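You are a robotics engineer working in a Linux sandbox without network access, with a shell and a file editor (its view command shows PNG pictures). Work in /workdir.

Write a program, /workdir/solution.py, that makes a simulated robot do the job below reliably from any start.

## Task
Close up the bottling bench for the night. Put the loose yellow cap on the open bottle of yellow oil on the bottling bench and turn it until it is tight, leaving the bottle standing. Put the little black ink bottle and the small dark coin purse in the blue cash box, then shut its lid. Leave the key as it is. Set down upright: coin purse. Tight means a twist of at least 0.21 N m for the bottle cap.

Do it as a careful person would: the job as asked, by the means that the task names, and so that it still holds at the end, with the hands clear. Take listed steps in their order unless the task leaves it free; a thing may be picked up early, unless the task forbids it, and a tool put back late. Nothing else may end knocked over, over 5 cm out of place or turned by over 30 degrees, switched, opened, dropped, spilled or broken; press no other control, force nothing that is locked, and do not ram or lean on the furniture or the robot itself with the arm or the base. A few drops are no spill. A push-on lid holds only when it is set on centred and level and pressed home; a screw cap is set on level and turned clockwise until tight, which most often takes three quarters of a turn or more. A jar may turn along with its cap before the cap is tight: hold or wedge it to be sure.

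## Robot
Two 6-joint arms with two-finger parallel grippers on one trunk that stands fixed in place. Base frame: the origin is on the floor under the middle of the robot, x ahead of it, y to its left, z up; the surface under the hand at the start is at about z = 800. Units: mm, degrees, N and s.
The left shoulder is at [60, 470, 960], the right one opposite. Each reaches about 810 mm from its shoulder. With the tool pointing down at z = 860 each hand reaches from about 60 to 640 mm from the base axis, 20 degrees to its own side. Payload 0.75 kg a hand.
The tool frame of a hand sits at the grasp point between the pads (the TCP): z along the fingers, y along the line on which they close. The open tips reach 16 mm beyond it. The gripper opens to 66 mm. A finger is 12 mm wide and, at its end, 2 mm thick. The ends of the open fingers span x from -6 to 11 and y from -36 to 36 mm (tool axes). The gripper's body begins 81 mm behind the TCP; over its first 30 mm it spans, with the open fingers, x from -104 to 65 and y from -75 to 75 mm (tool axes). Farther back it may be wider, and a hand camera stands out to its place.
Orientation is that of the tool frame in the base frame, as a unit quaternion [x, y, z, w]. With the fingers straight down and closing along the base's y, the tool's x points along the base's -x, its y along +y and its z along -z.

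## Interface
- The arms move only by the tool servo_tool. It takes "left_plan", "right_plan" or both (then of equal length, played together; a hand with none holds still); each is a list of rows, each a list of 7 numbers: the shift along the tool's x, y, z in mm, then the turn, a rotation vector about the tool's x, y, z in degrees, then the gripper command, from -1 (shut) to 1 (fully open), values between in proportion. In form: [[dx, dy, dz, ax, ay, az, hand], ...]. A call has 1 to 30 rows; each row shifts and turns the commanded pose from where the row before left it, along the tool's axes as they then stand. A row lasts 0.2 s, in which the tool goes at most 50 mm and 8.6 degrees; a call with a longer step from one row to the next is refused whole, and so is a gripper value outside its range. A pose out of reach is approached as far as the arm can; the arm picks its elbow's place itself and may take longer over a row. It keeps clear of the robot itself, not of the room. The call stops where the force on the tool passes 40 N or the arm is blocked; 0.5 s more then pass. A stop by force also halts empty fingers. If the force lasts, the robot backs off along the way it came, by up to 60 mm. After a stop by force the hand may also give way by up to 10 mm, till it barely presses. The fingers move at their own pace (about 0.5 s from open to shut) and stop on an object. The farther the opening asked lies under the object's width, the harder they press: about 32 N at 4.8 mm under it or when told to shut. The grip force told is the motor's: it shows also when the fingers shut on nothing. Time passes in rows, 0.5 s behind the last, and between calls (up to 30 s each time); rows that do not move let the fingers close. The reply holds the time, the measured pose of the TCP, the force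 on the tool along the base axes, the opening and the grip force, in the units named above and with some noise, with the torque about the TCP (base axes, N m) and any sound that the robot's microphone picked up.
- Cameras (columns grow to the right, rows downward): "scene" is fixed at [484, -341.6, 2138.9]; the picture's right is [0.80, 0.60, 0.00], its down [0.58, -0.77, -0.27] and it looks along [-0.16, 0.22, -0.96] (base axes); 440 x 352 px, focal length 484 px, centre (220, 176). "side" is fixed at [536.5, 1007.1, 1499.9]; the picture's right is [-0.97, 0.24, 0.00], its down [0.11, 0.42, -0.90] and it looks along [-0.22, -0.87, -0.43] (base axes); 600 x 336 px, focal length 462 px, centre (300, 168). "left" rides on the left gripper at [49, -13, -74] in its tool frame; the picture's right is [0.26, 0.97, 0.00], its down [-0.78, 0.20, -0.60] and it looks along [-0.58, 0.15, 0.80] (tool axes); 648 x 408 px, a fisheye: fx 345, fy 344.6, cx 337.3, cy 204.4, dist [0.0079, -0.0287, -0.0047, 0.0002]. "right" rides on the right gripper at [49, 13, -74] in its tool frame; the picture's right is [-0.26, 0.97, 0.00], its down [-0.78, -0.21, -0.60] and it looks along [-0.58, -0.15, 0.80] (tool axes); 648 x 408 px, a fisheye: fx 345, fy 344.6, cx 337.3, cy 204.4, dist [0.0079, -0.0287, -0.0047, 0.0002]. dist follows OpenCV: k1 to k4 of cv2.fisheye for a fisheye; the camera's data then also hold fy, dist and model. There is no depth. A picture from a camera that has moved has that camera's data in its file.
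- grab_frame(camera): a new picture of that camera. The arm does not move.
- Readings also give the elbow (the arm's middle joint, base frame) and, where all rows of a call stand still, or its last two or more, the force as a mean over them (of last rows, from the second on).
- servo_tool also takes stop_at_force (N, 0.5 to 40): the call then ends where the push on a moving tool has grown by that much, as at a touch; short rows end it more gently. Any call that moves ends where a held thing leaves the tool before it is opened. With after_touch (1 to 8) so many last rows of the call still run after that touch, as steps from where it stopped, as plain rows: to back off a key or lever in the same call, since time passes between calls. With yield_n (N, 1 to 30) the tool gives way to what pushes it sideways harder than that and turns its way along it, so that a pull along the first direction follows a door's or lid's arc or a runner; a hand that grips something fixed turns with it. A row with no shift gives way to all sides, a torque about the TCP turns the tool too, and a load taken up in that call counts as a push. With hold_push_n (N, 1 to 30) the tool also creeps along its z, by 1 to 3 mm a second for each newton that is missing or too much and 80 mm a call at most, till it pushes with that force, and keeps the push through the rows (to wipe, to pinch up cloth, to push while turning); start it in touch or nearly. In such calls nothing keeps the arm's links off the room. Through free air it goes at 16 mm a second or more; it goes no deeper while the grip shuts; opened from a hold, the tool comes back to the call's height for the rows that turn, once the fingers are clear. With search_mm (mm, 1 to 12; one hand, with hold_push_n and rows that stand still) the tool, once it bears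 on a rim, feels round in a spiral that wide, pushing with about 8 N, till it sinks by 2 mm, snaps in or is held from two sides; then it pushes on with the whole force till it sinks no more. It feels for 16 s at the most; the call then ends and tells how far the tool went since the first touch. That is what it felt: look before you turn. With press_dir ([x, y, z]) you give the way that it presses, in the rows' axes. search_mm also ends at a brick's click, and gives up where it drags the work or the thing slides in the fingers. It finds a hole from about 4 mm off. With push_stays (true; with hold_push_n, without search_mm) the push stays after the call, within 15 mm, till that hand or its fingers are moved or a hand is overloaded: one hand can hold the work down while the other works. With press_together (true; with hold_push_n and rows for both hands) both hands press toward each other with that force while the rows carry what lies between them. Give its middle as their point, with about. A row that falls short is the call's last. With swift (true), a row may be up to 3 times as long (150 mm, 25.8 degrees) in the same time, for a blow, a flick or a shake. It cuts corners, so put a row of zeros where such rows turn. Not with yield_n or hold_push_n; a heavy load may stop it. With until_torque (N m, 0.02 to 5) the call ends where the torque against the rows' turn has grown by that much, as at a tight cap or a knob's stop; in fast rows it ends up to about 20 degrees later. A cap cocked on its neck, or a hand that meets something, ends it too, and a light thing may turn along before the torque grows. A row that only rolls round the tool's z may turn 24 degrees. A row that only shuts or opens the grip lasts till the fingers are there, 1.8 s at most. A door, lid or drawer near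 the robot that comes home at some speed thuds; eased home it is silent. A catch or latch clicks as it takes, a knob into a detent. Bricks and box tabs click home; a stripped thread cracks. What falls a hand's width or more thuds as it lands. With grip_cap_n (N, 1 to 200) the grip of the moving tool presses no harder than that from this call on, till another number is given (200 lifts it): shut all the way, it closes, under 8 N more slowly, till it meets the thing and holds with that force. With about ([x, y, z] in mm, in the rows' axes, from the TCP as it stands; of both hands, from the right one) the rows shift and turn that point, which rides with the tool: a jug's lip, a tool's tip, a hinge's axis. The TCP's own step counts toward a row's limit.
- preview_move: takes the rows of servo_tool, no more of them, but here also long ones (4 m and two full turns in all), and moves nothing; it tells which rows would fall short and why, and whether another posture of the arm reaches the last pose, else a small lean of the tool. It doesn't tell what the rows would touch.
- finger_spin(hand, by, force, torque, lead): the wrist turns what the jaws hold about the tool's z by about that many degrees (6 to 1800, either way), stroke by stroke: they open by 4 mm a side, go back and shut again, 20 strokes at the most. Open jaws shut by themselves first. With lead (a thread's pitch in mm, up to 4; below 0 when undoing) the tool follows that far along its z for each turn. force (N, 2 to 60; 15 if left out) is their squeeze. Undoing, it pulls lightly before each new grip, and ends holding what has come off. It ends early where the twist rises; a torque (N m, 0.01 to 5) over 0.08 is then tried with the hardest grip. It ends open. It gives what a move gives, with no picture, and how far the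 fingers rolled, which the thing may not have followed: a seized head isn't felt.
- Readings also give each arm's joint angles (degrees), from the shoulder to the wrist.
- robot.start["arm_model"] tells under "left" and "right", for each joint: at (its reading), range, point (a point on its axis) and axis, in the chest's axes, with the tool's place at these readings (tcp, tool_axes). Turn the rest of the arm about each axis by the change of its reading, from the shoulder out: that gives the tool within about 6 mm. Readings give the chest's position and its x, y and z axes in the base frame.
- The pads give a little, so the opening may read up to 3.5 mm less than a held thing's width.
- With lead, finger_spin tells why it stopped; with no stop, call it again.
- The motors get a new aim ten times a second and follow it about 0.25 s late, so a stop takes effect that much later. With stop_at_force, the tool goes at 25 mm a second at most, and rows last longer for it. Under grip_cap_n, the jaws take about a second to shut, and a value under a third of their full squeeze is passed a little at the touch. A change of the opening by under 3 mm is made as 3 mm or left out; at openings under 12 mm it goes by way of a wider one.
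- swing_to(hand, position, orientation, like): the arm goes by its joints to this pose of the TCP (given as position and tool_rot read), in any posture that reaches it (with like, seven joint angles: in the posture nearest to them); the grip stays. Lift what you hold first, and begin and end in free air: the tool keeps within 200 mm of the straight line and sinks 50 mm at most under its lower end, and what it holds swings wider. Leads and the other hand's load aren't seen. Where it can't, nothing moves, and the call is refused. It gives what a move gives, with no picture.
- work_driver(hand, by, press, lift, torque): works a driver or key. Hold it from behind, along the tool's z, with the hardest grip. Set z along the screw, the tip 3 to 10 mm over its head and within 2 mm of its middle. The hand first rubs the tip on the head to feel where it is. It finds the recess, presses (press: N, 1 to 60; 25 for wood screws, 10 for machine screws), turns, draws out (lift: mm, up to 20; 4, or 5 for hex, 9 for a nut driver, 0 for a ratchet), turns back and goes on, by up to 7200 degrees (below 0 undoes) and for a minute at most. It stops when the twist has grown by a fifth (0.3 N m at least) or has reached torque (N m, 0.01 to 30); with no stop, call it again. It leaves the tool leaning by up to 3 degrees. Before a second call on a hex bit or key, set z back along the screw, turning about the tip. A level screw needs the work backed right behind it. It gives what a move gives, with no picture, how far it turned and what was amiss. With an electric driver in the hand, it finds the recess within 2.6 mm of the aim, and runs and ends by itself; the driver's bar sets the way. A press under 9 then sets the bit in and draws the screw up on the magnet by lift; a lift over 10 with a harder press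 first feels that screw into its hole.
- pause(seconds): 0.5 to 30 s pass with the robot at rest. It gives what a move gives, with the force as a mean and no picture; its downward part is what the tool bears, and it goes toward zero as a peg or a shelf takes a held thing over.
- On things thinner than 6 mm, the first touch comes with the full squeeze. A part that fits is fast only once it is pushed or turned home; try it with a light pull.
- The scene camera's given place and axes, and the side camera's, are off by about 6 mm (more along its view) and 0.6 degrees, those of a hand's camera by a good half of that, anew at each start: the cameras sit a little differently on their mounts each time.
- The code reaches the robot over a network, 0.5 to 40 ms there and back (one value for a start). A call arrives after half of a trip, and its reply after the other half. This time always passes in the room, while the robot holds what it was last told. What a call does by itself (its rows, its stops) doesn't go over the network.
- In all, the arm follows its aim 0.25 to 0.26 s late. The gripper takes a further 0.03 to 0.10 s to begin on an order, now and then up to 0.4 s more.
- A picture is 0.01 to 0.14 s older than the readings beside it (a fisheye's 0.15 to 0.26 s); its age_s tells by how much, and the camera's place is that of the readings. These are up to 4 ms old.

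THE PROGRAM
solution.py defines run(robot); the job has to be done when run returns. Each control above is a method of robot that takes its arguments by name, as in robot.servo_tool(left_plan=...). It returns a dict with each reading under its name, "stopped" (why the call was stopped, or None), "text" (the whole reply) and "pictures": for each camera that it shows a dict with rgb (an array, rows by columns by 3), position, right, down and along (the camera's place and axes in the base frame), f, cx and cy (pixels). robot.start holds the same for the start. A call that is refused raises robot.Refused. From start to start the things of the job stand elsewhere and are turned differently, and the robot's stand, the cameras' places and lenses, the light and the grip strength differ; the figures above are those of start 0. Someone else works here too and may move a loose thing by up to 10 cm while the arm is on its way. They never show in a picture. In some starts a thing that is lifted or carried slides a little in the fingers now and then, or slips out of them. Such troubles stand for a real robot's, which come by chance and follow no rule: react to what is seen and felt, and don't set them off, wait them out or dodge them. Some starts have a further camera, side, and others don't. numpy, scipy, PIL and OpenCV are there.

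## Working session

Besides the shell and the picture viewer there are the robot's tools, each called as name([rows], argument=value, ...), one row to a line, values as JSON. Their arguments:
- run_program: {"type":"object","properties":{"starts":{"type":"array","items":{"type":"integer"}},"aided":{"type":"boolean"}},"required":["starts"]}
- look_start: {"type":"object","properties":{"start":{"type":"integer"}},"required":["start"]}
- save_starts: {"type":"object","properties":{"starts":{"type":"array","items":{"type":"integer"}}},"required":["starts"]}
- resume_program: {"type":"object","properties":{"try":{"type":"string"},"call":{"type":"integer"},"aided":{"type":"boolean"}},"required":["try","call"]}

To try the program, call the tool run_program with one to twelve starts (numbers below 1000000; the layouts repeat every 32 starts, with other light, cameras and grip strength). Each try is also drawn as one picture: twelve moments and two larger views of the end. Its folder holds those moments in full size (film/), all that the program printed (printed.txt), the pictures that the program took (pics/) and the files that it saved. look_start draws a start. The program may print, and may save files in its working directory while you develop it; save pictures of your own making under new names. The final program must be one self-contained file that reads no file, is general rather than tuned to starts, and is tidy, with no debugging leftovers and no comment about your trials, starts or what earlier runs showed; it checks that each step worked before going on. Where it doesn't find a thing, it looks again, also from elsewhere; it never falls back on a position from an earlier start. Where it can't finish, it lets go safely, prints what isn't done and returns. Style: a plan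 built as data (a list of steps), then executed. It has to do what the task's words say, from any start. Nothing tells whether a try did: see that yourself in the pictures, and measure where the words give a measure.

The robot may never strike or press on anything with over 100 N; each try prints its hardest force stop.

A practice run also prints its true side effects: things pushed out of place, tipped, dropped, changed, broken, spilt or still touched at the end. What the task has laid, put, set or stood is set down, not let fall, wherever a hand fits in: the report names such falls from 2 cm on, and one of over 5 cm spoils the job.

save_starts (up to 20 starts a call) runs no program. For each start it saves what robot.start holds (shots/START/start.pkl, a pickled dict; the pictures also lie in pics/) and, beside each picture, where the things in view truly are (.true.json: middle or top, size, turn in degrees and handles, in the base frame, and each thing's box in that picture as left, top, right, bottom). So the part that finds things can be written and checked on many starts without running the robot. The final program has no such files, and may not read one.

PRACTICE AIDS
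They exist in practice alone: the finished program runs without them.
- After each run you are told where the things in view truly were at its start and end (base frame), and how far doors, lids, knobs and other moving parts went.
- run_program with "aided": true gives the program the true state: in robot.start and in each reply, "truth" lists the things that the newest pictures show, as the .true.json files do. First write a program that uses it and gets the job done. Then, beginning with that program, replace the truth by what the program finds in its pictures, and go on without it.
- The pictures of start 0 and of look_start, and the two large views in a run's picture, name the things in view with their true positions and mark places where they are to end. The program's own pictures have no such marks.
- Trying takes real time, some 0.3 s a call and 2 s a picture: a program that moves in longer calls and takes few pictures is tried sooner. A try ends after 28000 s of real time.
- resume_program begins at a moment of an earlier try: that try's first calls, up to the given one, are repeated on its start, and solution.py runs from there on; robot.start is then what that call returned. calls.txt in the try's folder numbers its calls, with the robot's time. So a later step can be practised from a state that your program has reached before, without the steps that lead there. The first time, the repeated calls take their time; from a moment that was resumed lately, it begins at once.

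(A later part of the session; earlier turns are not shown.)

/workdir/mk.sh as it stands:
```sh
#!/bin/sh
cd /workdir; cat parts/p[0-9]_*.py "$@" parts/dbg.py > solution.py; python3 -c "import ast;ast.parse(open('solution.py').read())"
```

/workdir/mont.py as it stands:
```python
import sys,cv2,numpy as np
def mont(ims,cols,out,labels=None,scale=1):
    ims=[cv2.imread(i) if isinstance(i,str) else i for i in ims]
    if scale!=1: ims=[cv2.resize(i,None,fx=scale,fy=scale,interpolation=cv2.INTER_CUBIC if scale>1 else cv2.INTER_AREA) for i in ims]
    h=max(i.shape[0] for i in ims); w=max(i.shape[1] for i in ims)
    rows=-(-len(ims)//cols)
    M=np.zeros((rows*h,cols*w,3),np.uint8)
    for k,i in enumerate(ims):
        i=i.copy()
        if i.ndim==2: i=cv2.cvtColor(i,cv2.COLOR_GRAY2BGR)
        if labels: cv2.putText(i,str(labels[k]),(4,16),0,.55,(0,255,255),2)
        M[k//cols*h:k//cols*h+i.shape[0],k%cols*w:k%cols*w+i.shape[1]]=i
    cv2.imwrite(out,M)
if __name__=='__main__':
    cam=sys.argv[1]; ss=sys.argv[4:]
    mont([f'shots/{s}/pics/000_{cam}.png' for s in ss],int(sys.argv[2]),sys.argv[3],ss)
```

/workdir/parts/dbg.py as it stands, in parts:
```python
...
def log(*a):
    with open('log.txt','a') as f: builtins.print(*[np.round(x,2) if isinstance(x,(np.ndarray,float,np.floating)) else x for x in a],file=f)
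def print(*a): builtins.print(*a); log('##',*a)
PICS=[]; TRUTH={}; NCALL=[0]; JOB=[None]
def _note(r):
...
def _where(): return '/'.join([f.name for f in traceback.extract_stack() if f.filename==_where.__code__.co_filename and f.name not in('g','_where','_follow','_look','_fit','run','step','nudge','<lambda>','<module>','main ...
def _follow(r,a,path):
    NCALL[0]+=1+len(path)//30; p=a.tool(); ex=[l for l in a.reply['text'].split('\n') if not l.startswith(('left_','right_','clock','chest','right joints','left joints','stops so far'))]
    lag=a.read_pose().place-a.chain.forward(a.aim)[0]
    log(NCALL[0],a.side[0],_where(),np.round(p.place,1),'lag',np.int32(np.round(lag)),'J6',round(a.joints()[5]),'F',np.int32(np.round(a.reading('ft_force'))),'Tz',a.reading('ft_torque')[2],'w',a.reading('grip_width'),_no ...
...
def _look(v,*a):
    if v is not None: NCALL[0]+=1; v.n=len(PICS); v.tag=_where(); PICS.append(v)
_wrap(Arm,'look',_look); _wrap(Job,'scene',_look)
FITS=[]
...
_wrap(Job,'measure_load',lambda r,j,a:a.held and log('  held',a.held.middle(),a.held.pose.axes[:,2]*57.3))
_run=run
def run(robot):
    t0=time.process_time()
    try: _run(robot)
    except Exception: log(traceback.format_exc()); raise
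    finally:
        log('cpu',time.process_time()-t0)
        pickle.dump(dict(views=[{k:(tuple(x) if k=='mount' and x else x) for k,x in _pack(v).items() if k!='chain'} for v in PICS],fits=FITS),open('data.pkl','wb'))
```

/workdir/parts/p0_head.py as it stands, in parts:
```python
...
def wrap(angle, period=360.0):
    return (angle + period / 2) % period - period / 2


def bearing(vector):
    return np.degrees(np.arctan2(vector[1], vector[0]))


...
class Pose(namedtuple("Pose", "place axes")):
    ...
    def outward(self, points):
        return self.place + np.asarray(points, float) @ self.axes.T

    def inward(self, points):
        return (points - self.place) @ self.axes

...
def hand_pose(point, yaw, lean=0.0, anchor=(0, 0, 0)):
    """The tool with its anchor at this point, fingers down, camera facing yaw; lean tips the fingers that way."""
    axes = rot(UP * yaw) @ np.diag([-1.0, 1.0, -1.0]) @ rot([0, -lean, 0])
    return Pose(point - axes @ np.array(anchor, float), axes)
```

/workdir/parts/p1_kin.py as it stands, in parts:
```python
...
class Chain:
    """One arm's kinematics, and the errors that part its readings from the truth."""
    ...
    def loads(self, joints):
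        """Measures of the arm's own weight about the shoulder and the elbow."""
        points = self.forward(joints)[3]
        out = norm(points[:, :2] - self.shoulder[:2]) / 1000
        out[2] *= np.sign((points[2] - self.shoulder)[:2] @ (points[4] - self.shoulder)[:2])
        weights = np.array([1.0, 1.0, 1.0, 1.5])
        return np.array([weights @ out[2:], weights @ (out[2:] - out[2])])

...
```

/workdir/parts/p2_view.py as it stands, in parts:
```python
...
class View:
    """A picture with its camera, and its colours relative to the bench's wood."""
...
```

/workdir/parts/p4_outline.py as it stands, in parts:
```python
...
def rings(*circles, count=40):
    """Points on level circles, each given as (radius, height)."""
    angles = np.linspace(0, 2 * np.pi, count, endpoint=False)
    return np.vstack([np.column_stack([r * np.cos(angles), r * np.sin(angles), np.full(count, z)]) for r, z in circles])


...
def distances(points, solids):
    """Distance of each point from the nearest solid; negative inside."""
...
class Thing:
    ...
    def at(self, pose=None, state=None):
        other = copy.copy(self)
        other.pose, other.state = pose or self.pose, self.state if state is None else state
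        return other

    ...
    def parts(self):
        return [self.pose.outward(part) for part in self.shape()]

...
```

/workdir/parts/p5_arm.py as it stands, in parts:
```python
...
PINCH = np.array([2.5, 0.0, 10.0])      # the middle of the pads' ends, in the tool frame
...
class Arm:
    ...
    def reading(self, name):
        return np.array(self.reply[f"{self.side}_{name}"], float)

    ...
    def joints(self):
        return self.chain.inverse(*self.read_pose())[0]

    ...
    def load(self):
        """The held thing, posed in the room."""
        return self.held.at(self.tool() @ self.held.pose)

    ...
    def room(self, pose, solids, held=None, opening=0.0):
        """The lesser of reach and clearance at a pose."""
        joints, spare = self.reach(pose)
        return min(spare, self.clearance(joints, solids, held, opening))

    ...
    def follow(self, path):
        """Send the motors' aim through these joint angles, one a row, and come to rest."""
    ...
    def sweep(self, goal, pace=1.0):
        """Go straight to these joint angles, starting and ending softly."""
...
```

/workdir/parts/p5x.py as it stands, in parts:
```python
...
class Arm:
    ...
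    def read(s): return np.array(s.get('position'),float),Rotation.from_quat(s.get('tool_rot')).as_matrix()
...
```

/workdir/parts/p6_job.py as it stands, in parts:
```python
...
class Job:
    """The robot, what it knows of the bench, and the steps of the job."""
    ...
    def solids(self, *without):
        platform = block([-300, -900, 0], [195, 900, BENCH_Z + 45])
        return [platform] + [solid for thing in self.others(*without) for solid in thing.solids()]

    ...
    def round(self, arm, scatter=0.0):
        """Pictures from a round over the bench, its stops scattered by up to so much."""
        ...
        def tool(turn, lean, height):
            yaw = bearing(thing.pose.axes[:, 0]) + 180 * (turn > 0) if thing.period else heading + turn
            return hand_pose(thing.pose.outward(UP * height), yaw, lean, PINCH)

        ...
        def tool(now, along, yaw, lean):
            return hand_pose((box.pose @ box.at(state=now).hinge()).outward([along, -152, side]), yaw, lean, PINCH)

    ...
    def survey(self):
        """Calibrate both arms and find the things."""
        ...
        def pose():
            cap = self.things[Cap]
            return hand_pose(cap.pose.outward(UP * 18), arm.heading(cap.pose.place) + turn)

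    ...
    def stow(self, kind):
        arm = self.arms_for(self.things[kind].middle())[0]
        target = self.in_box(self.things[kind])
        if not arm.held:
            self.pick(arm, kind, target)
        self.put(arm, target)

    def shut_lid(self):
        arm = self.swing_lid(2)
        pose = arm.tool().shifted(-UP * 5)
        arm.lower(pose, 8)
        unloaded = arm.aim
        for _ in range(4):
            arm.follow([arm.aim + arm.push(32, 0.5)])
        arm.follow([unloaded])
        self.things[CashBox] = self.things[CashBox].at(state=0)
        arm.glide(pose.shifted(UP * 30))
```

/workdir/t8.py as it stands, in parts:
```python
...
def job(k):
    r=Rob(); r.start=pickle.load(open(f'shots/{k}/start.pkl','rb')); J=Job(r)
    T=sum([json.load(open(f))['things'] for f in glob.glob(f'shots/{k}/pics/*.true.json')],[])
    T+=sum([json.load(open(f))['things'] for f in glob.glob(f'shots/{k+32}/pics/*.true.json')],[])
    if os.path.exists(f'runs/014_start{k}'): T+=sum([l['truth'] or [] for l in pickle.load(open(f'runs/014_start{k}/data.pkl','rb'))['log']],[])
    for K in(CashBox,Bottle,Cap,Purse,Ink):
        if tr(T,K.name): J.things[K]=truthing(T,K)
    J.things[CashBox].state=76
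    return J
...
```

```bash
cd /workdir; awk 'NR>=184 && NR<=308' runs/019_start14/log.txt | grep -v '/glide' | sed 's/tighten_cap\///; s/ w [0-9.]*//' | cut -c1-160
```

```text
186 r grip_cap/settle [ 377.1 -181.2 1030.6] lag [-1 -2  3] J6 -138 F [-4 -4  0] Tz -0.02 
187 r grip_cap/settle [ 378.9 -181.4 1029.1] lag [ 0 -2  1] J6 -137 F [-2 -2  1] Tz 0.02 
188 r grip_cap/settle [ 378.1 -181.1 1028.9] lag [ 0 -1 -1] J6 -138 F [-7 -7 -5] Tz -0.06 
189 r grip_cap/settle [ 378.  -181.2 1028.9] lag [ 0 -1 -3] J6 -138 F [0 0 0] Tz -0.02 
190 r grip_cap/settle [ 378.8 -181.  1029.1] lag [ 0  0 -5] J6 -138 F [8 7 4] Tz -0.04 
191 r grip_cap/settle [ 379.  -181.2 1029.1] lag [ 1  1 -7] J6 -138 F [8 8 1] Tz -0.03 
192 r grip_cap/settle [ 378.7 -181.2 1029. ] lag [ 2  2 -9] J6 -138 F [10 10  2] Tz -0.02 
193 r grip_cap/settle [ 378.1 -182.5 1030.3] lag [ 1  1 -9] J6 -138 F [ 6  7 -1] Tz -0.03 
194 r grip_cap/grip [ 378.  -182.8 1030.6] lag [ 1  1 -9] J6 -138 F [4 4 0] Tz 0.04 
195 r twist [ 377.8 -182.8 1030.6] lag [ 1  1 -1] J6 -138 F [8 6 5] Tz -0.02 cap[377 -183 1021 76 0]
196 r twist [ 377.9 -182.9 1030.5] lag [0 1 9] J6 -138 F [ 8  8 15] Tz -0.03 cap[378 -183 1021 76 0]
197 r twist [ 378.1 -183.  1030.5] lag [ 0  0 14] J6 -138 F [ 0  1 14] Tz -0.05 
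198 r twist [ 378.1 -183.  1030.4] lag [ 0 -1 15] J6 -129 F [-1 -1 12] Tz 0.06 cap[378 -183 1020 66 0]
199 r twist [ 378.1 -182.9 1030.2] lag [ 1  0 16] J6 -119 F [-2 -2 13] Tz 0.06 oil[378 -183 912 -95 0] cap[377 -183 1020 56 0]
200 r twist [ 378.1 -183.1 1030.1] lag [ 1  0 17] J6 -109 F [-6 -7 10] Tz 0.05 cap[377 -183 1020 46 0]
201 r twist [ 378.1 -183.2 1029.9] lag [ 1  0 17] J6 -99 F [-2 -2 14] Tz 0.07 cap[377 -183 1020 36 0]
202 r twist [ 378.2 -183.1 1029.8] lag [ 1  1 17] J6 -88 F [-3 -2 14] Tz 0.07 cap[378 -183 1020 26 0]
203 r twist [ 378.5 -183.3 1029.7] lag [ 1  0 17] J6 -79 F [ 6  3 19] Tz 0.14 oil[378 -183 912 -96 0] cap[378 -183 1020 16 0]
204 r twist [ 378.5 -183.4 1029.8] lag [ 1  0 17] J6 -69 F [ 1  0 17] Tz 0.24 oil[378 -183 912 -97 0] cap[378 -183 1020 7 0]
205 r twist [ 378.4 -184.  1029.4] lag [ 1  1 25] J6 -66 F [ 0  0 23] Tz 0.22 oil[378 -184 912 -99 0] cap[378 -184 1020 4 0]
206 r twist [ 378.4 -184.2 1029.3] lag [ 1  1 28] J6 -63 F [-4 -4 22] Tz 0.3 oil[378 -184 912 -100 0] cap[378 -184 1020 2 0]
207 r twist [ 378.4 -184.3 1029.2] lag [ 2  1 30] J6 -60 F [ 3  3 29] Tz 0.27 oil[378 -184 912 -101 0] cap[378 -184 1020 -1 0]
208 r twist [ 378.4 -184.3 1029.1] lag [ 2  1 30] J6 -57 F [ 0 -2 26] Tz 0.3 cap[378 -184 1020 -3 0]
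209 r twist [ 378.2 -184.3 1028.6] lag [ 1  2 30] J6 -55 F [ 2  2 27] Tz 0.3 oil[378 -184 912 -103 0] cap[378 -184 1020 -5 0]
210 r twist [ 378.4 -184.5 1028.2] lag [ 1  1 30] J6 -51 F [ 0  0 29] Tz 0.33 oil[378 -184 912 -106 0] cap[378 -184 1020 -8 0]
211 r twist [ 378.2 -184.7 1027.9] lag [ 1  1 28] J6 -48 F [-3 -4 23] Tz 0.34 oil[378 -185 912 -108 0] cap[378 -185 1020 -10 0]
212 r twist [ 378.2 -184.9 1027.5] lag [ 1  2 29] J6 -45 F [-1  0 24] Tz 0.35 oil[378 -185 912 -110 0] cap[378 -185 1020 -13 0]
213 r twist [ 378.4 -185.  1027. ] lag [ 2  1 31] J6 -42 F [ 5  5 33] Tz 0.31 oil[378 -185 912 -112 0] cap[378 -185 1020 -15 0]
214 r twist [ 378.2 -184.7 1027.2] lag [  2  -1 -13] J6 -42 F [3 1 0] Tz -0.02 oil[378 -185 912 -113 0]
215 r grip [ 377.3 -184.7 1027.9] lag [  1  -1 -12] J6 -42 F [ 2  0 -8] Tz 0.07 
  opt push the lid [  1.78  44.7   87.93 -23.39] [20. 22. 24. 23.]
223 r move_to/sweep [ 252.  -503.3 1157.7] lag [ 2 -3 -2] J6 -9 F [ 9 -1  8] Tz 0.01 
224 l swing_lid/grip [ 252.2  497.8 1157.3] lag [ 3  2 -4] J6 -10 F [8 0 6] Tz 0.04 
225 l move_to/sweep [ 368.9   20.9 1001. ] lag [1 5 1] J6 134 F [-12  17  -4] Tz -0.09 
226 l swing_lid [ 367.3    7.5 1003.8] lag [0 2 2] J6 136 F [-12  19  -6] Tz 0.05 
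227 l swing_lid [ 366.9    4.6 1004.6] lag [0 2 2] J6 136 F [-13  19  -8] Tz 0.07 
228 l swing_lid [ 366.    -1.5 1007.3] lag [0 2 2] J6 137 F [-14  20  -7] Tz 0.02 
229 l swing_lid [ 366.5   -8.6 1009.4] lag [2 2 2] J6 138 F [-15  20  -8] Tz 0.02 lid[76.9]
230 l swing_lid [ 363.3  -13.6 1010.7] lag [0 2 1] J6 139 F [-14  20  -7] Tz 0.0 lid[85.0]
231 l swing_lid [ 364.   -20.5 1013.6] lag [1 2 2] J6 140 F [-15  22  -9] Tz 0.0 lid[105.0]
232 l swing_lid [ 362.7  -27.4 1014.1] lag [1 2 3] J6 140 F [-15  23  -8] Tz 0.05 
233 l swing_lid [ 362.5  -33.  1014. ] lag [1 2 2] J6 141 F [-16  24  -8] Tz 0.01 
234 l swing_lid [ 361.2  -40.3 1014.9] lag [1 1 2] J6 142 F [-16  25  -9] Tz 0.04 
235 l swing_lid [ 359.9  -45.9 1014.6] lag [1 2 1] J6 143 F [-17  27 -10] Tz -0.01 
236 l swing_lid [ 359.4  -52.2 1016. ] lag [1 2 2] J6 144 F [-14  23  -8] Tz -0.02 
237 l swing_lid [ 358.8  -59.3 1014.8] lag [1 2 1] J6 144 F [-16  27 -10] Tz 0.02 
238 l swing_lid [ 357.4  -64.8 1015.1] lag [1 2 2] J6 145 F [-16  26  -9] Tz 0.02 
239 l swing_lid [ 357.6  -71.4 1013.1] lag [2 2 1] J6 147 F [-10  19  -5] Tz 0.06 
  opt take the ink bottle [-125.94    0.06   19.05   79.08  -12.91  -25.79] [24. 30. 71. 89.]
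240 l pick/grip [ 357.2  -72.4 1010.5] lag [ 1  1 -1] J6 147 F [ 5 -7  6] Tz -0.01 
241 l pick/move_to [ 358.1  -71.8 1012.3] lag [ 0 -1 -3] J6 147 F [ 4 -7  4] Tz -0.07 
242 l pick/move_to [359.2 -68.5 999.7] lag [ -1  -3 -21] J6 145 F [ 18 -31   8] Tz -0.06 
243 l pick/move_to [ 363.   -64.6 1019.3] lag [  0  -4 -23] J6 144 F [  8 -15   0] Tz 0.03 
244 l pick/move_to [ 363.6  -60.3 1026.4] lag [  0  -4 -21] J6 144 F [ 19 -31  10] Tz -0.05 
245 l pick/move_to [ 365.3  -56.1 1028.2] lag [  0  -4 -20] J6 143 F [ 19 -31  10] Tz -0.03 
246 l pick/move_to [ 369.8  -51.9 1025.5] lag [ -1  -3 -18] J6 137 F [ 19 -30  10] Tz -0.02 
247 l pick/move_to [ 374.4  -47.2 1025.8] lag [ -2  -3 -13] J6 132 F [ -9  11 -10] Tz 0.05 
248 l pick/move_to [ 382.1  -43.5 1015.7] lag [  0  -3 -15] J6 126 F [ 16 -26   8] Tz 0.0 
249 l pick/move_to [ 385.3  -39.1 1013.8] lag [  0  -3 -15] J6 121 F [ 14 -21   7] Tz -0.02 
250 l move_to/sweep [493.1 202.8 868.6] lag [ -3  -2 -16] J6 -104 F [ 19 -13  -2] Tz 0.09 
251 l pick/move_to [495.9 211.2 881.7] lag [ -3  -2 -17] J6 -110 F [ 19 -12  -2] Tz 0.09 
252 l pick/move_to [496.7 218.6 879.5] lag [ -2  -1 -16] J6 -115 F [ 17 -13  -2] Tz 0.0 
253 l pick/move_to [497.1 221.8 878.3] lag [ -1  -3 -15] J6 -120 F [ 17 -11  -2] Tz 0.06 
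254 l pick/move_to [494.7 231.  872.7] lag [ -3  -2 -16] J6 -126 F [ 21 -13  -2] Tz 0.1 
  fit 26 confirm/refine ink bottle [498.3 231.4 800. ] d [ 0.1 -0.1  0. ] yaw 0 tilt 0.0 state 0.0 sup 0.94
  refine ink bottle [498.28 231.45 800.  ] 0.0 0.57
  fit 27 confirm/refine ink bottle [498.7 231.6 800. ] d [0.4 0.1 0. ] yaw 0 tilt 0.0 state 0.0 sup 0.85
  refine ink bottle [498.72 231.58 800.  ] 0.0 0.52
265 l close_on/settle [494.7 229.7 825.9] lag [-1 -4  2] J6 -126 F [ 6 -4  5] Tz 0.06 
266 l close_on/settle [493.6 232.5 825.9] lag [-4 -2 -1] J6 -126 F [-15   8  -1] Tz 0.05 
267 l close_on/settle [497.4 230.5 830.2] lag [-3 -2  0] J6 -126 F [-17   9   0] Tz -0.05 
268 l close_on/grip [497.5 230.5 830.3] lag [-3 -2  0] J6 -126 F [-17  10   0] Tz 0.03 ink[500 229 824 -90 0]
  fit 28 carry/measure_load ink bottle [500.2 232.2 846.9] d [0.9 0.6 1.4] yaw 0 tilt 1.4 state 0.0 sup 1.0
  held [ 2.57 -0.13 15.93] [  1.51  -0.28 -57.28]
  opt put the ink bottle down [33.61 17.75 21.09] [25. 27.]
277 l move_to/sweep [480.2 171.5 905.9] lag [ -3   3 -21] J6 -96 F [ -1   1 -10] Tz -0.05 ink[483 171 900 -64 5]
279 l move_to/sweep [381.7  11.6 878.3] lag [0 0 0] J6 93 F [-16  24  -3] Tz -0.02 ink[382 9 872 109 1]
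  fit 29 put/measure_load ink bottle [379.1   9.7 850.2] d [-0.3  0.1  0.8] yaw -166 tilt 0.2 state 0.0 sup 0.7
  held [ 2.78  0.13 15.16] [  1.73  -0.32 -57.27]
287 l put/lower [381.1  12.3 838.9] lag [-2 -2  3] J6 93 F [-3  2  3] Tz 0.03 
288 l put/lower [381.7  11.5 837.1] lag [-2 -2  4] J6 93 F [-5  6  3] Tz 0.02 ink[382 10 831 109 1]
289 l put/lower [381.1  12.1 834.5] lag [-2 -2  4] J6 93 F [-13  17   3] Tz 0.04 ink[381 10 828 109 2]
290 l put/lower [381.2  12.  834.5] lag [-3 -1  5] J6 93 F [-14  19   4] Tz 0.07 
291 l put/lower [384.7  10.7 834.4] lag [ 0 -2  8] J6 93 F [-14  19   6] Tz -0.02 ink[385 8 828 109 1]
292 l put/lower [385.1   9.6 834.2] lag [ 3 -5 13] J6 93 F [  9 -13  12] Tz 0.04 ink[385 7 828 109 1]
293 l put/lower [384.7   9.7 834.2] lag [ 6 -7 19] J6 93 F [-1  3 12] Tz -0.03 ink[385 7 828 110 1]
294 l put/lower [383.5  10.6 834.4] lag [ 0 -3  4] J6 93 F [0 2 4] Tz 0.02 ink[383 8 828 110 1]
295 l let_go/grip [382.4  11.7 832.5] lag [-1 -2  2] J6 93 F [-7  9  2] Tz -0.02 ink[383 8 828 109 0]
```

View /workdir/runs/019_start14/film.png

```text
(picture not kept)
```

```bash
cd /workdir; python3 - <<'E'
p='parts/dbg.py'; s=open(p).read()
s=s.replace("NCALL[0]+=1+len(path)//30; p=a.tool();","JL.append((a.side,_where(),a.aim.copy(),a.joints(),a.held and a.held.name,a.reading('ft_force'),a.reading('ft_torque'))); p=a.tool();")
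s=s.replace("if v is not None: NCALL[0]+=1; v.n","if v is not None: v.n")
s=s.replace("PICS=[];","JL=[]; PICS=[];")
s=s.replace("fits=FITS)","fits=FITS,joints=JL,start={k:v for k,v in robot.start.items() if k!='pictures'})")
s=s.replace("""_run=run
def run(robot):
    t0=time.process_time()
""","""class _Pk(pickle.Pickler):
    def persistent_id(self,o):
        if isinstance(o,type) and globals().get(o.__name__) is o and o.__module__==__name__: return o.__name__
        if isinstance(o,_Counted): return 'robot'
class _Un(pickle.Unpickler):
    def persistent_load(self,n): return ROBOT[0] if n=='robot' else globals()[n]
def _vget(v): return {k:(np.float16(x) if k in('texture','covered') else x) for k,x in v.__dict__.items() if k not in('rgb','red','blue','bright','cold')} if SAVING else v.__dict__
View.__getstate__=_vget; SAVING=[]; ROBOT=[None]
def save_state(j):
    SAVING.append(1); _Pk(open(f'state{NCALL[0]}.pkl','wb')).dump(j); SAVING.clear(); log('  saved',NCALL[0])
def load_state(run,n):
    j=_Un(open(f'/workdir/runs/{run}/state{n}.pkl','rb')).load(); NCALL[0]=n; JOB[0]=j
    for v in j.map.views: v.texture,v.covered=np.float32(v.texture),np.float32(v.covered)
    return j
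class _Counted:
    def __init__(s,r): s._r=r; s.start=r.start; s.Refused=r.Refused
    def __getattr__(s,n):
        def f(**k): NCALL[0]+=1; return getattr(s._r,n)(**k)
        return f
_run=run
def run(robot):
    t0=time.process_time(); robot=ROBOT[0]=_Counted(robot)
""")
open(p,'w').write(s)
p='parts/p6_job.py'; s=open(p).read()
s=s.replace("        arm.follow([unloaded])\n","        arm.sweep(unloaded)\n")
open(p,'w').write(s)
E
cat > parts/exp7.py <<'E'
def run(robot):
    j=Job(robot); j.survey(); save_state(j); j.stow(Ink); j.stow(Purse); save_state(j)
E
./mk.sh parts/exp7.py
cat > t13.py <<'E'
from t8 import *
for k in range(32):
    if k==1: continue
    J=job(k); b=J.things[CashBox]; lid=b.at(state=105).solids()[5:]
    t=J.things[Bottle]; P=t.pose.outward(rings((30,0),(30,60),(30,120),(30,170),(15,200),(16,228)))
    print(k,np.int32(b.pose.place[:2]),round(bearing(b.pose.axes[:,0])),'bottle',np.int32(t.pose.place[:2]),'gap105 %.0f'%distances(P,lid).min(),'gap76 %.0f'%distances(P,b.solids()).min(),*[(K.name[:3],*np.int32(b.pose.inward(J.things[K].pose.place)[:2]).tolist()) for K in (Purse,Ink) if K in J.things])
E
python3 t13.py; sed -i 's/J.things\[CashBox\].state=76/J.things[CashBox].state=float(os.environ.get("LID",76))/' t8.py
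(LID=105 python3 t8.py '7,8,9,19,3,12,6' > o1.txt &  LID=105 python3 t8.py '20,22,30,16,21,24,31' > o2.txt; wait); cat o1.txt o2.txt
```

```text
0 [411  20] -90 bottle [ 343 -203] gap105 153 gap76 68 ('coi', -97, -133) ('ink', -210, 39)
2 [371 -20] -80 bottle [ 287 -323] gap105 242 gap76 137 ('coi', -285, 79) ('ink', -183, 112)
3 [418 -45] -8 bottle [ 362 -218] gap105 235 gap76 41 ('coi', -120, 277) ('ink', 49, 234)
4 [403 -12] -127 bottle [ 439 -237] gap105 8 gap76 30 ('coi', -172, -158) ('ink', -251, -68)
5 [433  24] -113 bottle [ 577 -212] gap105 54 gap76 86 ('coi', -190, -32) ('ink', -281, 7)
6 [445 -43] -91 bottle [ 389 -364] gap105 210 gap76 167 ('coi', -161, -74) ('ink', -224, 101)
7 [412 -23] 78 bottle [ 499 -218] gap105 187 gap76 33 ('coi', 269, 103) ('ink', 265, -33)
8 [389  49] 10 bottle [ 344 -317] gap105 409 gap76 226 ('coi', 131, 233) ('ink', 140, 158)
9 [489  81] 81 bottle [ 380 -243] gap105 184 gap76 182 ('coi', 249, 40) ('ink', 206, -29)
10 [401 -12] -127 bottle [ 492 -329] gap105 105 gap76 136 ('coi', -237, -241) ('ink', -252, -66)
11 [405  52] -172 bottle [ 355 -116] gap105 -2 gap76 15 ('coi', 39, -223) ('ink', -125, -212)
12 [420 -17] 85 bottle [ 457 -222] gap105 130 gap76 46 ('coi', 207, 57) ('ink', 203, -62)
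13 [431  68] -179 bottle [ 393 -180] gap105 68 gap76 103 ('coi', 48, -235) ('ink', -72, -210)
14 [416  21] 172 bottle [ 378 -183] gap105 29 gap76 63 ('coi', 137, -191) ('ink', -54, -218)
15 [338  61] 174 bottle [ 381 -135] gap105 13 gap76 46 ('coi', -13, -173) ('ink', -93, -179)
16 [460 -30] -90 bottle [ 401 -274] gap105 158 gap76 89 ('coi', -123, -137) ('ink', -210, 40)
17 [411 -70] 163 bottle [ 514 -268] gap105 4 gap76 25 ('coi', 152, -246) ('ink', 2, -312)
18 [459  65] -179 bottle [ 418 -185] gap105 70 gap76 105 ('coi', 56, -142) ('ink', -93, -163)
19 [462 -15] -10 bottle [ 459 -197] gap105 236 gap76 41 ('coi', -13, 344) ('ink', 44, 256)
20 [457  20] 87 bottle [ 534 -247] gap105 194 gap76 108 ('coi', 323, -21) ('ink', 261, -29)
21 [381 -35] 81 bottle [ 501 -360] gap105 281 gap76 167 ('coi', 298, 15) ('ink', 280, -76)
22 [356  18] 46 bottle [ 487 -299] gap105 371 gap76 201 ('coi', 263, 122) ('ink', 217, 79)
23 [395  34] -124 bottle [ 492 -294] gap105 117 gap76 146 ('coi', -216, -230) ('ink', -262, -50)
24 [435 -12] 108 bottle [ 493 -267] gap105 119 gap76 105 ('coi', 300, -130) ('ink', 210, -136)
25 [428  54] 105 bottle [ 493 -281] gap105 194 gap76 185 ('coi', 303, -138) ('ink', 199, -128)
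26 [362  57] -93 bottle [ 332 -139] gap105 98 gap76 42 ('coi', -241, 52) ('ink', -229, 126)
27 [413  48] -166 bottle [ 528 -232] gap105 119 gap76 155 ('coi', 8, -179) ('ink', -128, -155)
28 [406  45] -84 bottle [ 507 -162] gap105 62 gap76 61 ('coi', -183, 0) ('ink', -223, 118)
29 [446  14] -98 bottle [ 551 -181] gap105 24 gap76 26 ('coi', -220, -141) ('ink', -270, 16)
30 [369 -91] -12 bottle [ 411 -251] gap105 204 gap76 34 ('coi', -106, 165) ('ink', 22, 281)
31 [421   8] 95 bottle [ 507 -350] gap105 247 gap76 209 ('coi', 213, 90) ('ink', 214, -98)
7 [412 -23] 78 lean 22 J[-23  69 109] pick 41 place 21 32 [-10   7] [ 20  64 -65] 9s | lean 0 J[  0  51 -10] pick 66 place 26 31 [63 13] [ 0 77 -2] 5s
8 [389  49] 10 lean 36 J[ 23 108  41] pick 12 place 17 42 [66  5] [-40  59 -85] 10s | lean 10 J[ 7 68 44] pick 30 place 39 42 [-38  10] [ -8  74 -59] 6s
9 [489  81] 81 lean 10 J[ 0 86 -3] pick 30 place 20 22 [-12  11] [  6  64 143] 10s | lean 0 J[  0  59 -26] pick 61 place 26 32 [ 57 -16] [  0  79 -44] 4s
19 [462 -15] -10 lean 22 J[  19   88 -118] pick 22 place 21 30 [  1 -11] [-15  62  44] 10s | lean 0 J[ 0 61 25] pick 94 place 23 22 [-62  14] [ 0 82 48] 7s
3 [418 -45] -8 lean 26 J[ 3 26 -6] pick 32 place 22 37 [0 2] [-22  57  57] 10s | lean 0 J[ 0 49 60] pick 59 place 23 26 [-66  22] [ 0 80  1] 9s
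12 [420 -17] 85 lean 18 J[-14  45  44] pick 21 place 23 28 [-12  11] [ 14  65 -54] 10s | lean 0 J[  0  55 103] pick 24 place 24 39 [60  7] [ 0 77 48] 6s
6 [445 -43] -91 FAIL no room to take the coin purse | lean 0 J[ 0 78 63] pick 25 place 23 24 [-77 -11] [  0  81 -31] 9s | FAIL no room to take the coin purse
20 [457  20] 87 lean 15 J[-15  67 113] pick 30 place 21 37 [-4  2] [ 13  70 -60] 9s | lean 0 J[  0  59 -33] pick 94 place 25 25 [ 66 -15] [  0  79 -93] 5s
22 [356  18] 46 lean 0 J[  0  58 -63] pick 23 place 21 36 [-73  15] [  0  73 109] 10s | lean 0 J[   0   56 -147] pick 42 place 23 40 [ 22 -14] [  0  75 -61] 3s
30 [369 -91] -12 FAIL no room to take the coin purse | lean 5 J[   5   65 -119] pick 47 place 22 32 [-76  13] [-4 76 52] 9s | FAIL no room to take the coin purse
16 [460 -30] -90 lean 17 J[  8  43 -24] pick 28 place 29 23 [-7  4] [-2 64  6] 10s | lean 0 J[  0  61 151] pick 17 place 22 22 [-67 -22] [   0   83 -112] 9s
21 [381 -35] 81 lean 14 J[ -5  84 156] pick 29 place 20 40 [-10 -12] [  5  64 -22] 10s | lean 0 J[  0  54 -10] pick 94 place 25 28 [60  7] [  0  75 130] 4s
24 [435 -12] 108 lean 5 J[ -2  70 -26] pick 35 place 22 27 [46 41] [ 4 76 74] 9s | lean 0 J[ 0 57 74] pick 94 place 22 27 [ 67 -25] [ 0 77 25] 7s
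31 [421   8] 95 lean 7 J[ -6  70 -56] pick 38 place 26 25 [-16  -6] [  3  74 149] 9s | lean 0 J[  0  49 160] pick 28 place 27 27 [61  1] [  0  72 163] 3s
```

run_program(starts=[0,5], aided=true)

```text
start 0: the program ran to its end; ended at 273 s after 160 calls; force stops 0; side effects: none; picture: runs/020_start0/film.png
truly, at the start (base frame, mm): oil bottle middle [343.0, -203.0, 912.0], turned -93.0 degrees; coin purse middle [278.0, 117.0, 832.0], turned -82.0 degrees; cash box top [410.0, 20.0, 804.0], turned -90.0 degrees; ink bottle middle [450.0, 230.0, 824.0], turned -90.0 degrees; cash box lid middle [497.0, 20.0, 945.0], turned to 76.0 degrees (shut 0.0, open 105.0); cash box key middle [321.0, 16.0, 830.0], turned to 90.0 degrees (shut 0.0, open 90.0); cash box middle [411.0, 20.0, 829.0], turned -90.0 degrees; lid middle [450.0, 230.0, 845.0], turned -90.0 degrees; bottle cap middle [370.0, -300.0, 807.0], turned -90.0 degrees; clear key middle [542.0, 66.0, 817.0], slid to -0.0 (shut 0.0, open 2.0); 0 key middle [542.0, 42.0, 817.0], slid to -0.0 (shut 0.0, open 2.0); equals key middle [542.0, 18.0, 817.0], slid to -0.0 (shut 0.0, open 2.0); plus key middle [542.0, -6.0, 817.0], slid to -0.0 (shut 0.0, open 2.0); kitchen scale tare button middle [551.0, 162.0, 819.0], slid to -0.0 (shut 0.0, open 2.0); 1 key middle [565.0, 66.0, 817.0], slid to -0.0 (shut 0.0, open 2.0); 2 key middle [565.0, 42.0, 817.0], slid to -0.0 (shut 0.0, open 2.0)
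truly, at the end (base frame, mm): oil bottle middle [343.0, -203.0, 912.0], turned -93.0 degrees; coin purse middle [391.0, -42.0, 836.0], turned -13.0 degrees; cash box top [410.0, 20.0, 804.0], turned -90.0 degrees; ink bottle middle [394.0, 66.0, 828.0], turned 12.0 degrees; cash box lid middle [497.0, 20.0, 945.0], turned to 76.0 degrees (shut 0.0, open 105.0); cash box key middle [321.0, 16.0, 830.0], turned to 90.0 degrees (shut 0.0, open 90.0); cash box middle [410.0, 20.0, 829.0], turned -90.0 degrees; lid middle [394.0, 66.0, 849.0], turned 12.0 degrees; plus key middle [542.0, -6.0, 817.0], slid to -0.0 (shut 0.0, open 2.0); equals key middle [542.0, 18.0, 817.0], slid to -0.0 (shut 0.0, open 2.0); 0 key middle [542.0, 42.0, 817.0], slid to -0.0 (shut 0.0, open 2.0); minus key middle [565.0, -6.0, 817.0], slid to -0.0 (shut 0.0, open 2.0); clear key middle [542.0, 66.0, 817.0], slid to -0.0 (shut 0.0, open 2.0); 3 key middle [565.0, 18.0, 817.0], slid to -0.0 (shut 0.0, open 2.0); 2 key middle [565.0, 42.0, 817.0], slid to -0.0 (shut 0.0, open 2.0); times key middle [589.0, -6.0, 817.0], slid to -0.0 (shut 0.0, open 2.0)
truly, parts that move: cash box lid turns from 0 (shut) to 105 (open) degrees: 76 at the start, 76 to 76 on the way, 76 at the end; cash box key turns from 0 (shut) to 90 (open) degrees: 90 at the start, 90 to 90 on the way, 90 at the end; clear key slides from 0 (shut) to 2 (open) mm: -0 at the start, -0 to -0 on the way, -0 at the end; 0 key slides from 0 (shut) to 2 (open) mm: -0 at the start, -0 to -0 on the way, -0 at the end; equals key slides from 0 (shut) to 2 (open) mm: -0 at the start, -0 to -0 on the way, -0 at the end; plus key slides from 0 (shut) to 2 (open) mm: -0 at the start, -0 to -0 on the way, -0 at the end; kitchen scale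 tare button slides from 0 (shut) to 2 (open) mm: -0 at the start, -0 to -0 on the way, -0 at the end; 1 key slides from 0 (shut) to 2 (open) mm: -0 at the start, -0 to -0 on the way, -0 at the end

start 5: the program ran to its end; ended at 249 s after 163 calls; force stops 0; side effects: none; picture: runs/020_start5/film.png
truly, at the start (base frame, mm): oil bottle middle [577.0, -212.0, 912.0], turned 162.0 degrees; coin purse middle [477.0, 212.0, 832.0], turned -178.0 degrees; cash box top [433.0, 24.0, 804.0], turned -113.0 degrees; ink bottle middle [550.0, 280.0, 824.0], turned -90.0 degrees; cash box lid middle [513.0, -9.0, 945.0], turned to 76.0 degrees (shut 0.0, open 105.0); cash box key middle [350.0, 54.0, 830.0], turned to 90.0 degrees (shut 0.0, open 90.0); cash box middle [433.0, 24.0, 829.0], turned -113.0 degrees; lid middle [550.0, 280.0, 845.0], turned -90.0 degrees
truly, at the end (base frame, mm): oil bottle middle [577.0, -212.0, 912.0], turned 162.0 degrees; coin purse middle [385.0, -17.0, 836.0], turned 173.0 degrees; cash box top [433.0, 24.0, 804.0], turned -113.0 degrees; ink bottle middle [424.0, 78.0, 828.0], turned -177.0 degrees; cash box lid middle [513.0, -9.0, 945.0], turned to 76.0 degrees (shut 0.0, open 105.0); cash box middle [433.0, 24.0, 829.0], turned -113.0 degrees; cash box key middle [350.0, 54.0, 830.0], turned to 90.0 degrees (shut 0.0, open 90.0); lid middle [424.0, 78.0, 849.0], turned -177.0 degrees; bottle cap middle [470.0, -250.0, 807.0], turned -90.0 degrees; plus key middle [642.0, 44.0, 817.0], slid to -0.0 (shut 0.0, open 2.0); equals key middle [642.0, 68.0, 817.0], slid to -0.0 (shut 0.0, open 2.0); 0 key middle [642.0, 92.0, 817.0], slid to -0.0 (shut 0.0, open 2.0); minus key middle [665.0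, 44.0, 817.0], slid to -0.0 (shut 0.0, open 2.0); clear key middle [642.0, 116.0, 817.0], slid to -0.0 (shut 0.0, open 2.0); 3 key middle [665.0, 68.0, 817.0], slid to -0.0 (shut 0.0, open 2.0); index card middle [670.0, -80.0, 800.0], turned -81.0 degrees
truly, parts that move: cash box lid turns from 0 (shut) to 105 (open) degrees: 76 at the start, 76 to 76 on the way, 76 at the end; cash box key turns from 0 (shut) to 90 (open) degrees: 90 at the start, 90 to 90 on the way, 90 at the end; kitchen scale tare button slides from 0 (shut) to 2 (open) mm: -0 at the start, -0 to -0 on the way, -0 at the end; clear key slides from 0 (shut) to 2 (open) mm: -0 at the start, -0 to -0 on the way, -0 at the end; 1 key slides from 0 (shut) to 2 (open) mm: -0 at the start, -0 to -0 on the way, -0 at the end; 0 key slides from 0 (shut) to 2 (open) mm: -0 at the start, -0 to -0 on the way, -0 at the end; 4 key slides from 0 (shut) to 2 (open) mm: -0 at the start, -0 to -0 on the way, -0 at the end; 2 key slides from 0 (shut) to 2 (open) mm: -0 at the start, -0 to -0 on the way, -0 at the end
```

```bash
cd /workdir; ls runs/020_start0; cat > t14.py <<'E'
from dev import *
for run in sys.argv[1:]:
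    D=pickle.load(open(f'runs/{run}/data.pkl','rb'))
    for side in('left','right'):
        L=[l for l in D['joints'] if l[0]==side]; c=Chain(D['start'],side)
        A=np.array([l[2] for l in L]); J=np.array([l[3] for l in L]); lag=(A-J)[1:]; dJ=np.diff(J,axis=0); dA=np.diff(A,axis=0)
        LD=np.array([c.loads(j) for j in J])[1:]
        print(run,side,len(L))
        for k in range(6):
            out=[]
            for sg in(1,-1):
                for lo,hi in((.15,3),(3,999)):
                    m=(sg*dJ[:,k]>lo)&(sg*dJ[:,k]<hi)&np.array(['lower' not in l[1] for l in L[1:]])
                    if m.sum()>1: out.append('%+.2f±%.2f(%d)'%(lag[m,k].mean(),lag[m,k].std(),m.sum()))
                    else: out.append('-'*13)
            print('  J',k,*out)
        if side=='left':
            for k in(1,2):
                for sg in(1,-1):
                    m=(sg*dJ[:,k]>.15)&np.array(['lower' not in l[1] for l in L[1:]]); p=np.polyfit(LD[m,k-1],lag[m,k],1)
                    print('   J',k,sg,'fit',p,'res',(np.polyval(p,LD[m,k-1])-lag[m,k]).std().round(2),'load',LD[m,k-1].min().round(2),LD[m,k-1].max().round(2))
E
python3 t14.py 020_start0 020_start5
```

```text
calls.txt
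data.pkl
film
film.png
log.txt
pics
printed.txt
solution.py
state160.pkl
state39.pkl
020_start0 left 118
  J 0 +0.19±0.10(16) +0.39±0.38(9) -0.09±0.08(10) +0.67±0.60(4)
  J 1 +0.92±0.31(31) +0.93±0.20(7) -1.57±0.41(28) -1.01±0.36(8)
  J 2 +0.16±0.25(25) +0.10±0.18(8) -0.48±0.30(34) -0.90±0.37(7)
  J 3 -0.22±0.37(24) -0.62±0.65(2) -0.27±0.30(27) -0.23±0.02(2)
  J 4 -0.09±0.33(39) +0.22±0.33(7) -0.32±0.27(31) -0.21±0.19(9)
  J 5 +0.25±0.28(27) +0.54±0.26(10) +0.08±0.33(20) +0.32±0.54(8)
   J 1 1 fit [-0.38  1.57] res 0.26 load 0.56 2.11
   J 1 -1 fit [-0.91  0.06] res 0.23 load 0.51 2.11
   J 2 1 fit [0.15 0.01] res 0.24 load 0.78 0.98
   J 2 -1 fit [ 1.02 -1.47] res 0.34 load 0.78 0.98
020_start0 right 11
  J 0 ------------- +0.69±0.44(5) ------------- +0.54±0.32(4)
  J 1 +0.70±0.05(2) +0.55±0.14(3) ------------- -0.91±0.28(4)
  J 2 ------------- -0.03±0.06(4) ------------- -0.54±0.05(3)
  J 3 -0.93±0.05(2) ------------- -0.56±0.24(5) -------------
  J 4 ------------- +0.18±0.11(3) -0.18±0.18(2) -0.15±0.12(2)
  J 5 ------------- +0.69±0.33(5) ------------- +0.30±0.44(4)
020_start5 left 125
  J 0 +0.29±0.07(2) +0.53±0.35(10) -0.01±0.12(7) +0.57±0.73(7)
  J 1 +0.31±0.27(28) +0.55±0.18(8) -1.94±0.34(23) -1.24±0.41(7)
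  J 2 +0.26±0.41(26) +0.23±0.22(7) -0.26±0.36(26) -0.52±0.10(8)
  J 3 -0.54±0.35(15) ------------- -0.68±0.27(13) -0.51±0.30(2)
  J 4 +0.18±0.28(37) +0.10±0.23(5) -0.26±0.25(37) -0.17±0.19(5)
  J 5 +0.54±0.15(9) +0.63±0.24(7) +0.23±0.20(11) +0.29±0.67(9)
   J 1 1 fit [-0.38  1.06] res 0.24 load 0.57 2.2
   J 1 -1 fit [-0.89 -0.21] res 0.23 load 0.51 2.2
   J 2 1 fit [ 1.91 -1.49] res 0.37 load 0.85 0.98
   J 2 -1 fit [ 0.32 -0.62] res 0.34 load 0.85 1.0
020_start5 right 11
  J 0 ------------- -0.36±0.05(5) ------------- -0.70±0.16(4)
  J 1 +0.07±0.36(2) +0.09±0.22(3) ------------- -1.25±0.49(4)
  J 2 ------------- +0.25±0.26(4) ------------- -1.06±0.42(3)
  J 3 +0.54±0.06(2) ------------- ------------- -------------
  J 4 +0.21±0.02(2) +0.44±0.27(3) -0.40±0.07(2) -0.31±0.15(2)
  J 5 ------------- -0.07±0.12(5) ------------- -0.65±0.18(4)
```

```bash
cd /workdir; cat >> dev.py <<'E'
class _Un(pickle.Unpickler):
    def persistent_load(self,n): return None if n=='robot' else globals()[n]
def state(run,n):
    j=_Un(open(f'/workdir/runs/{run}/state{n}.pkl','rb')).load()
    for v in j.map.views: v.texture,v.covered=np.float32(v.texture),np.float32(v.covered)
    return j
E
cat > t15.py <<'E'
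from t8 import *
for k in (6,30,0,16,8):
    J=job(k); a=J.arms[1]; b=J.things[CashBox]; t=J.things[Purse]
    if k in(30,8): b.state=105
    S=J.solids(Purse); print(k,t.pose.place,'in box',b.pose.inward(t.pose.place),round(wrap(bearing(t.pose.axes[:,0])-bearing(b.pose.axes[:,0]),180)),'gap',distances(np.vstack(t.parts()),S).min().round(1))
    for op in(42,36):
      for al in(-20,0,20):
        print('  ',op,al,max((round(a.room(hand_pose(t.pose.outward([al,0,46]),bearing(t.pose.axes[:,0])+f,l,PINCH),S,None,op),1),f,l) for f in(0,180) for l in range(-45,56,5)))
ims=[]
for r in('020_start0','020_start5'):
    j=state(r,39); n=sum(v.covered for v in j.map.views); ims.append(np.uint8(np.clip(n,0,3)*85)[::-1,::-1])
mont(ims,1,'v/a.png',scale=.7)
E
python3 t15.py
```

```text
6 [373. 120. 800.] in box [-161.72  -74.83    0.  ] -82 gap 25.0
   42 -20 (np.float64(6.6), 0, 55)
   42 0 (np.float64(2.9), 180, 25)
   42 20 (np.float64(5.6), 180, 20)
   36 -20 (np.float64(8.6), 0, 55)
   36 0 (np.float64(5.8), 180, 20)
   36 20 (np.float64(8.5), 180, 15)
30 [299.  93. 800.] in box [-106.73  165.43    0.  ] 7 gap 35.2
   42 -20 (np.float64(-18.1), 0, 50)
   42 0 (np.float64(-7.2), 180, 55)
   42 20 (np.float64(1.9), 180, 50)
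   36 -20 (np.float64(-18.1), 0, 50)
   36 0 (np.float64(-6.0), 0, -40)
   36 20 (np.float64(1.9), 180, 50)
0 [278. 117. 800.] in box [ -97. -133.    0.] 8 gap 33.2
   42 -20 (np.float64(18.2), 0, 55)
   42 0 (np.float64(14.1), 0, 10)
   42 20 (np.float64(11.9), 180, -10)
   36 -20 (np.float64(20.7), 0, 55)
   36 0 (np.float64(16.6), 180, -15)
   36 20 (np.float64(14.2), 180, -10)
16 [323.  93. 800.] in box [-123. -137.    0.] 7 gap 37.6
   42 -20 (np.float64(32.1), 0, 50)
   42 0 (np.float64(20.5), 0, 55)
   42 20 (np.float64(15.3), 180, -10)
   36 -20 (np.float64(34.1), 0, 50)
   36 0 (np.float64(23.3), 0, 55)
   36 20 (np.float64(17.8), 180, -10)
8 [478. 302. 800.] in box [131.58 233.7    0.  ] 19 gap 48.3
   42 -20 (np.float64(43.1), 0, 40)
   42 0 (np.float64(33.2), 180, -40)
   42 20 (np.float64(28.4), 180, -25)
   36 -20 (np.float64(45.2), 180, -35)
   36 0 (np.float64(35.7), 180, -35)
   36 20 (np.float64(31.1), 180, -25)
```

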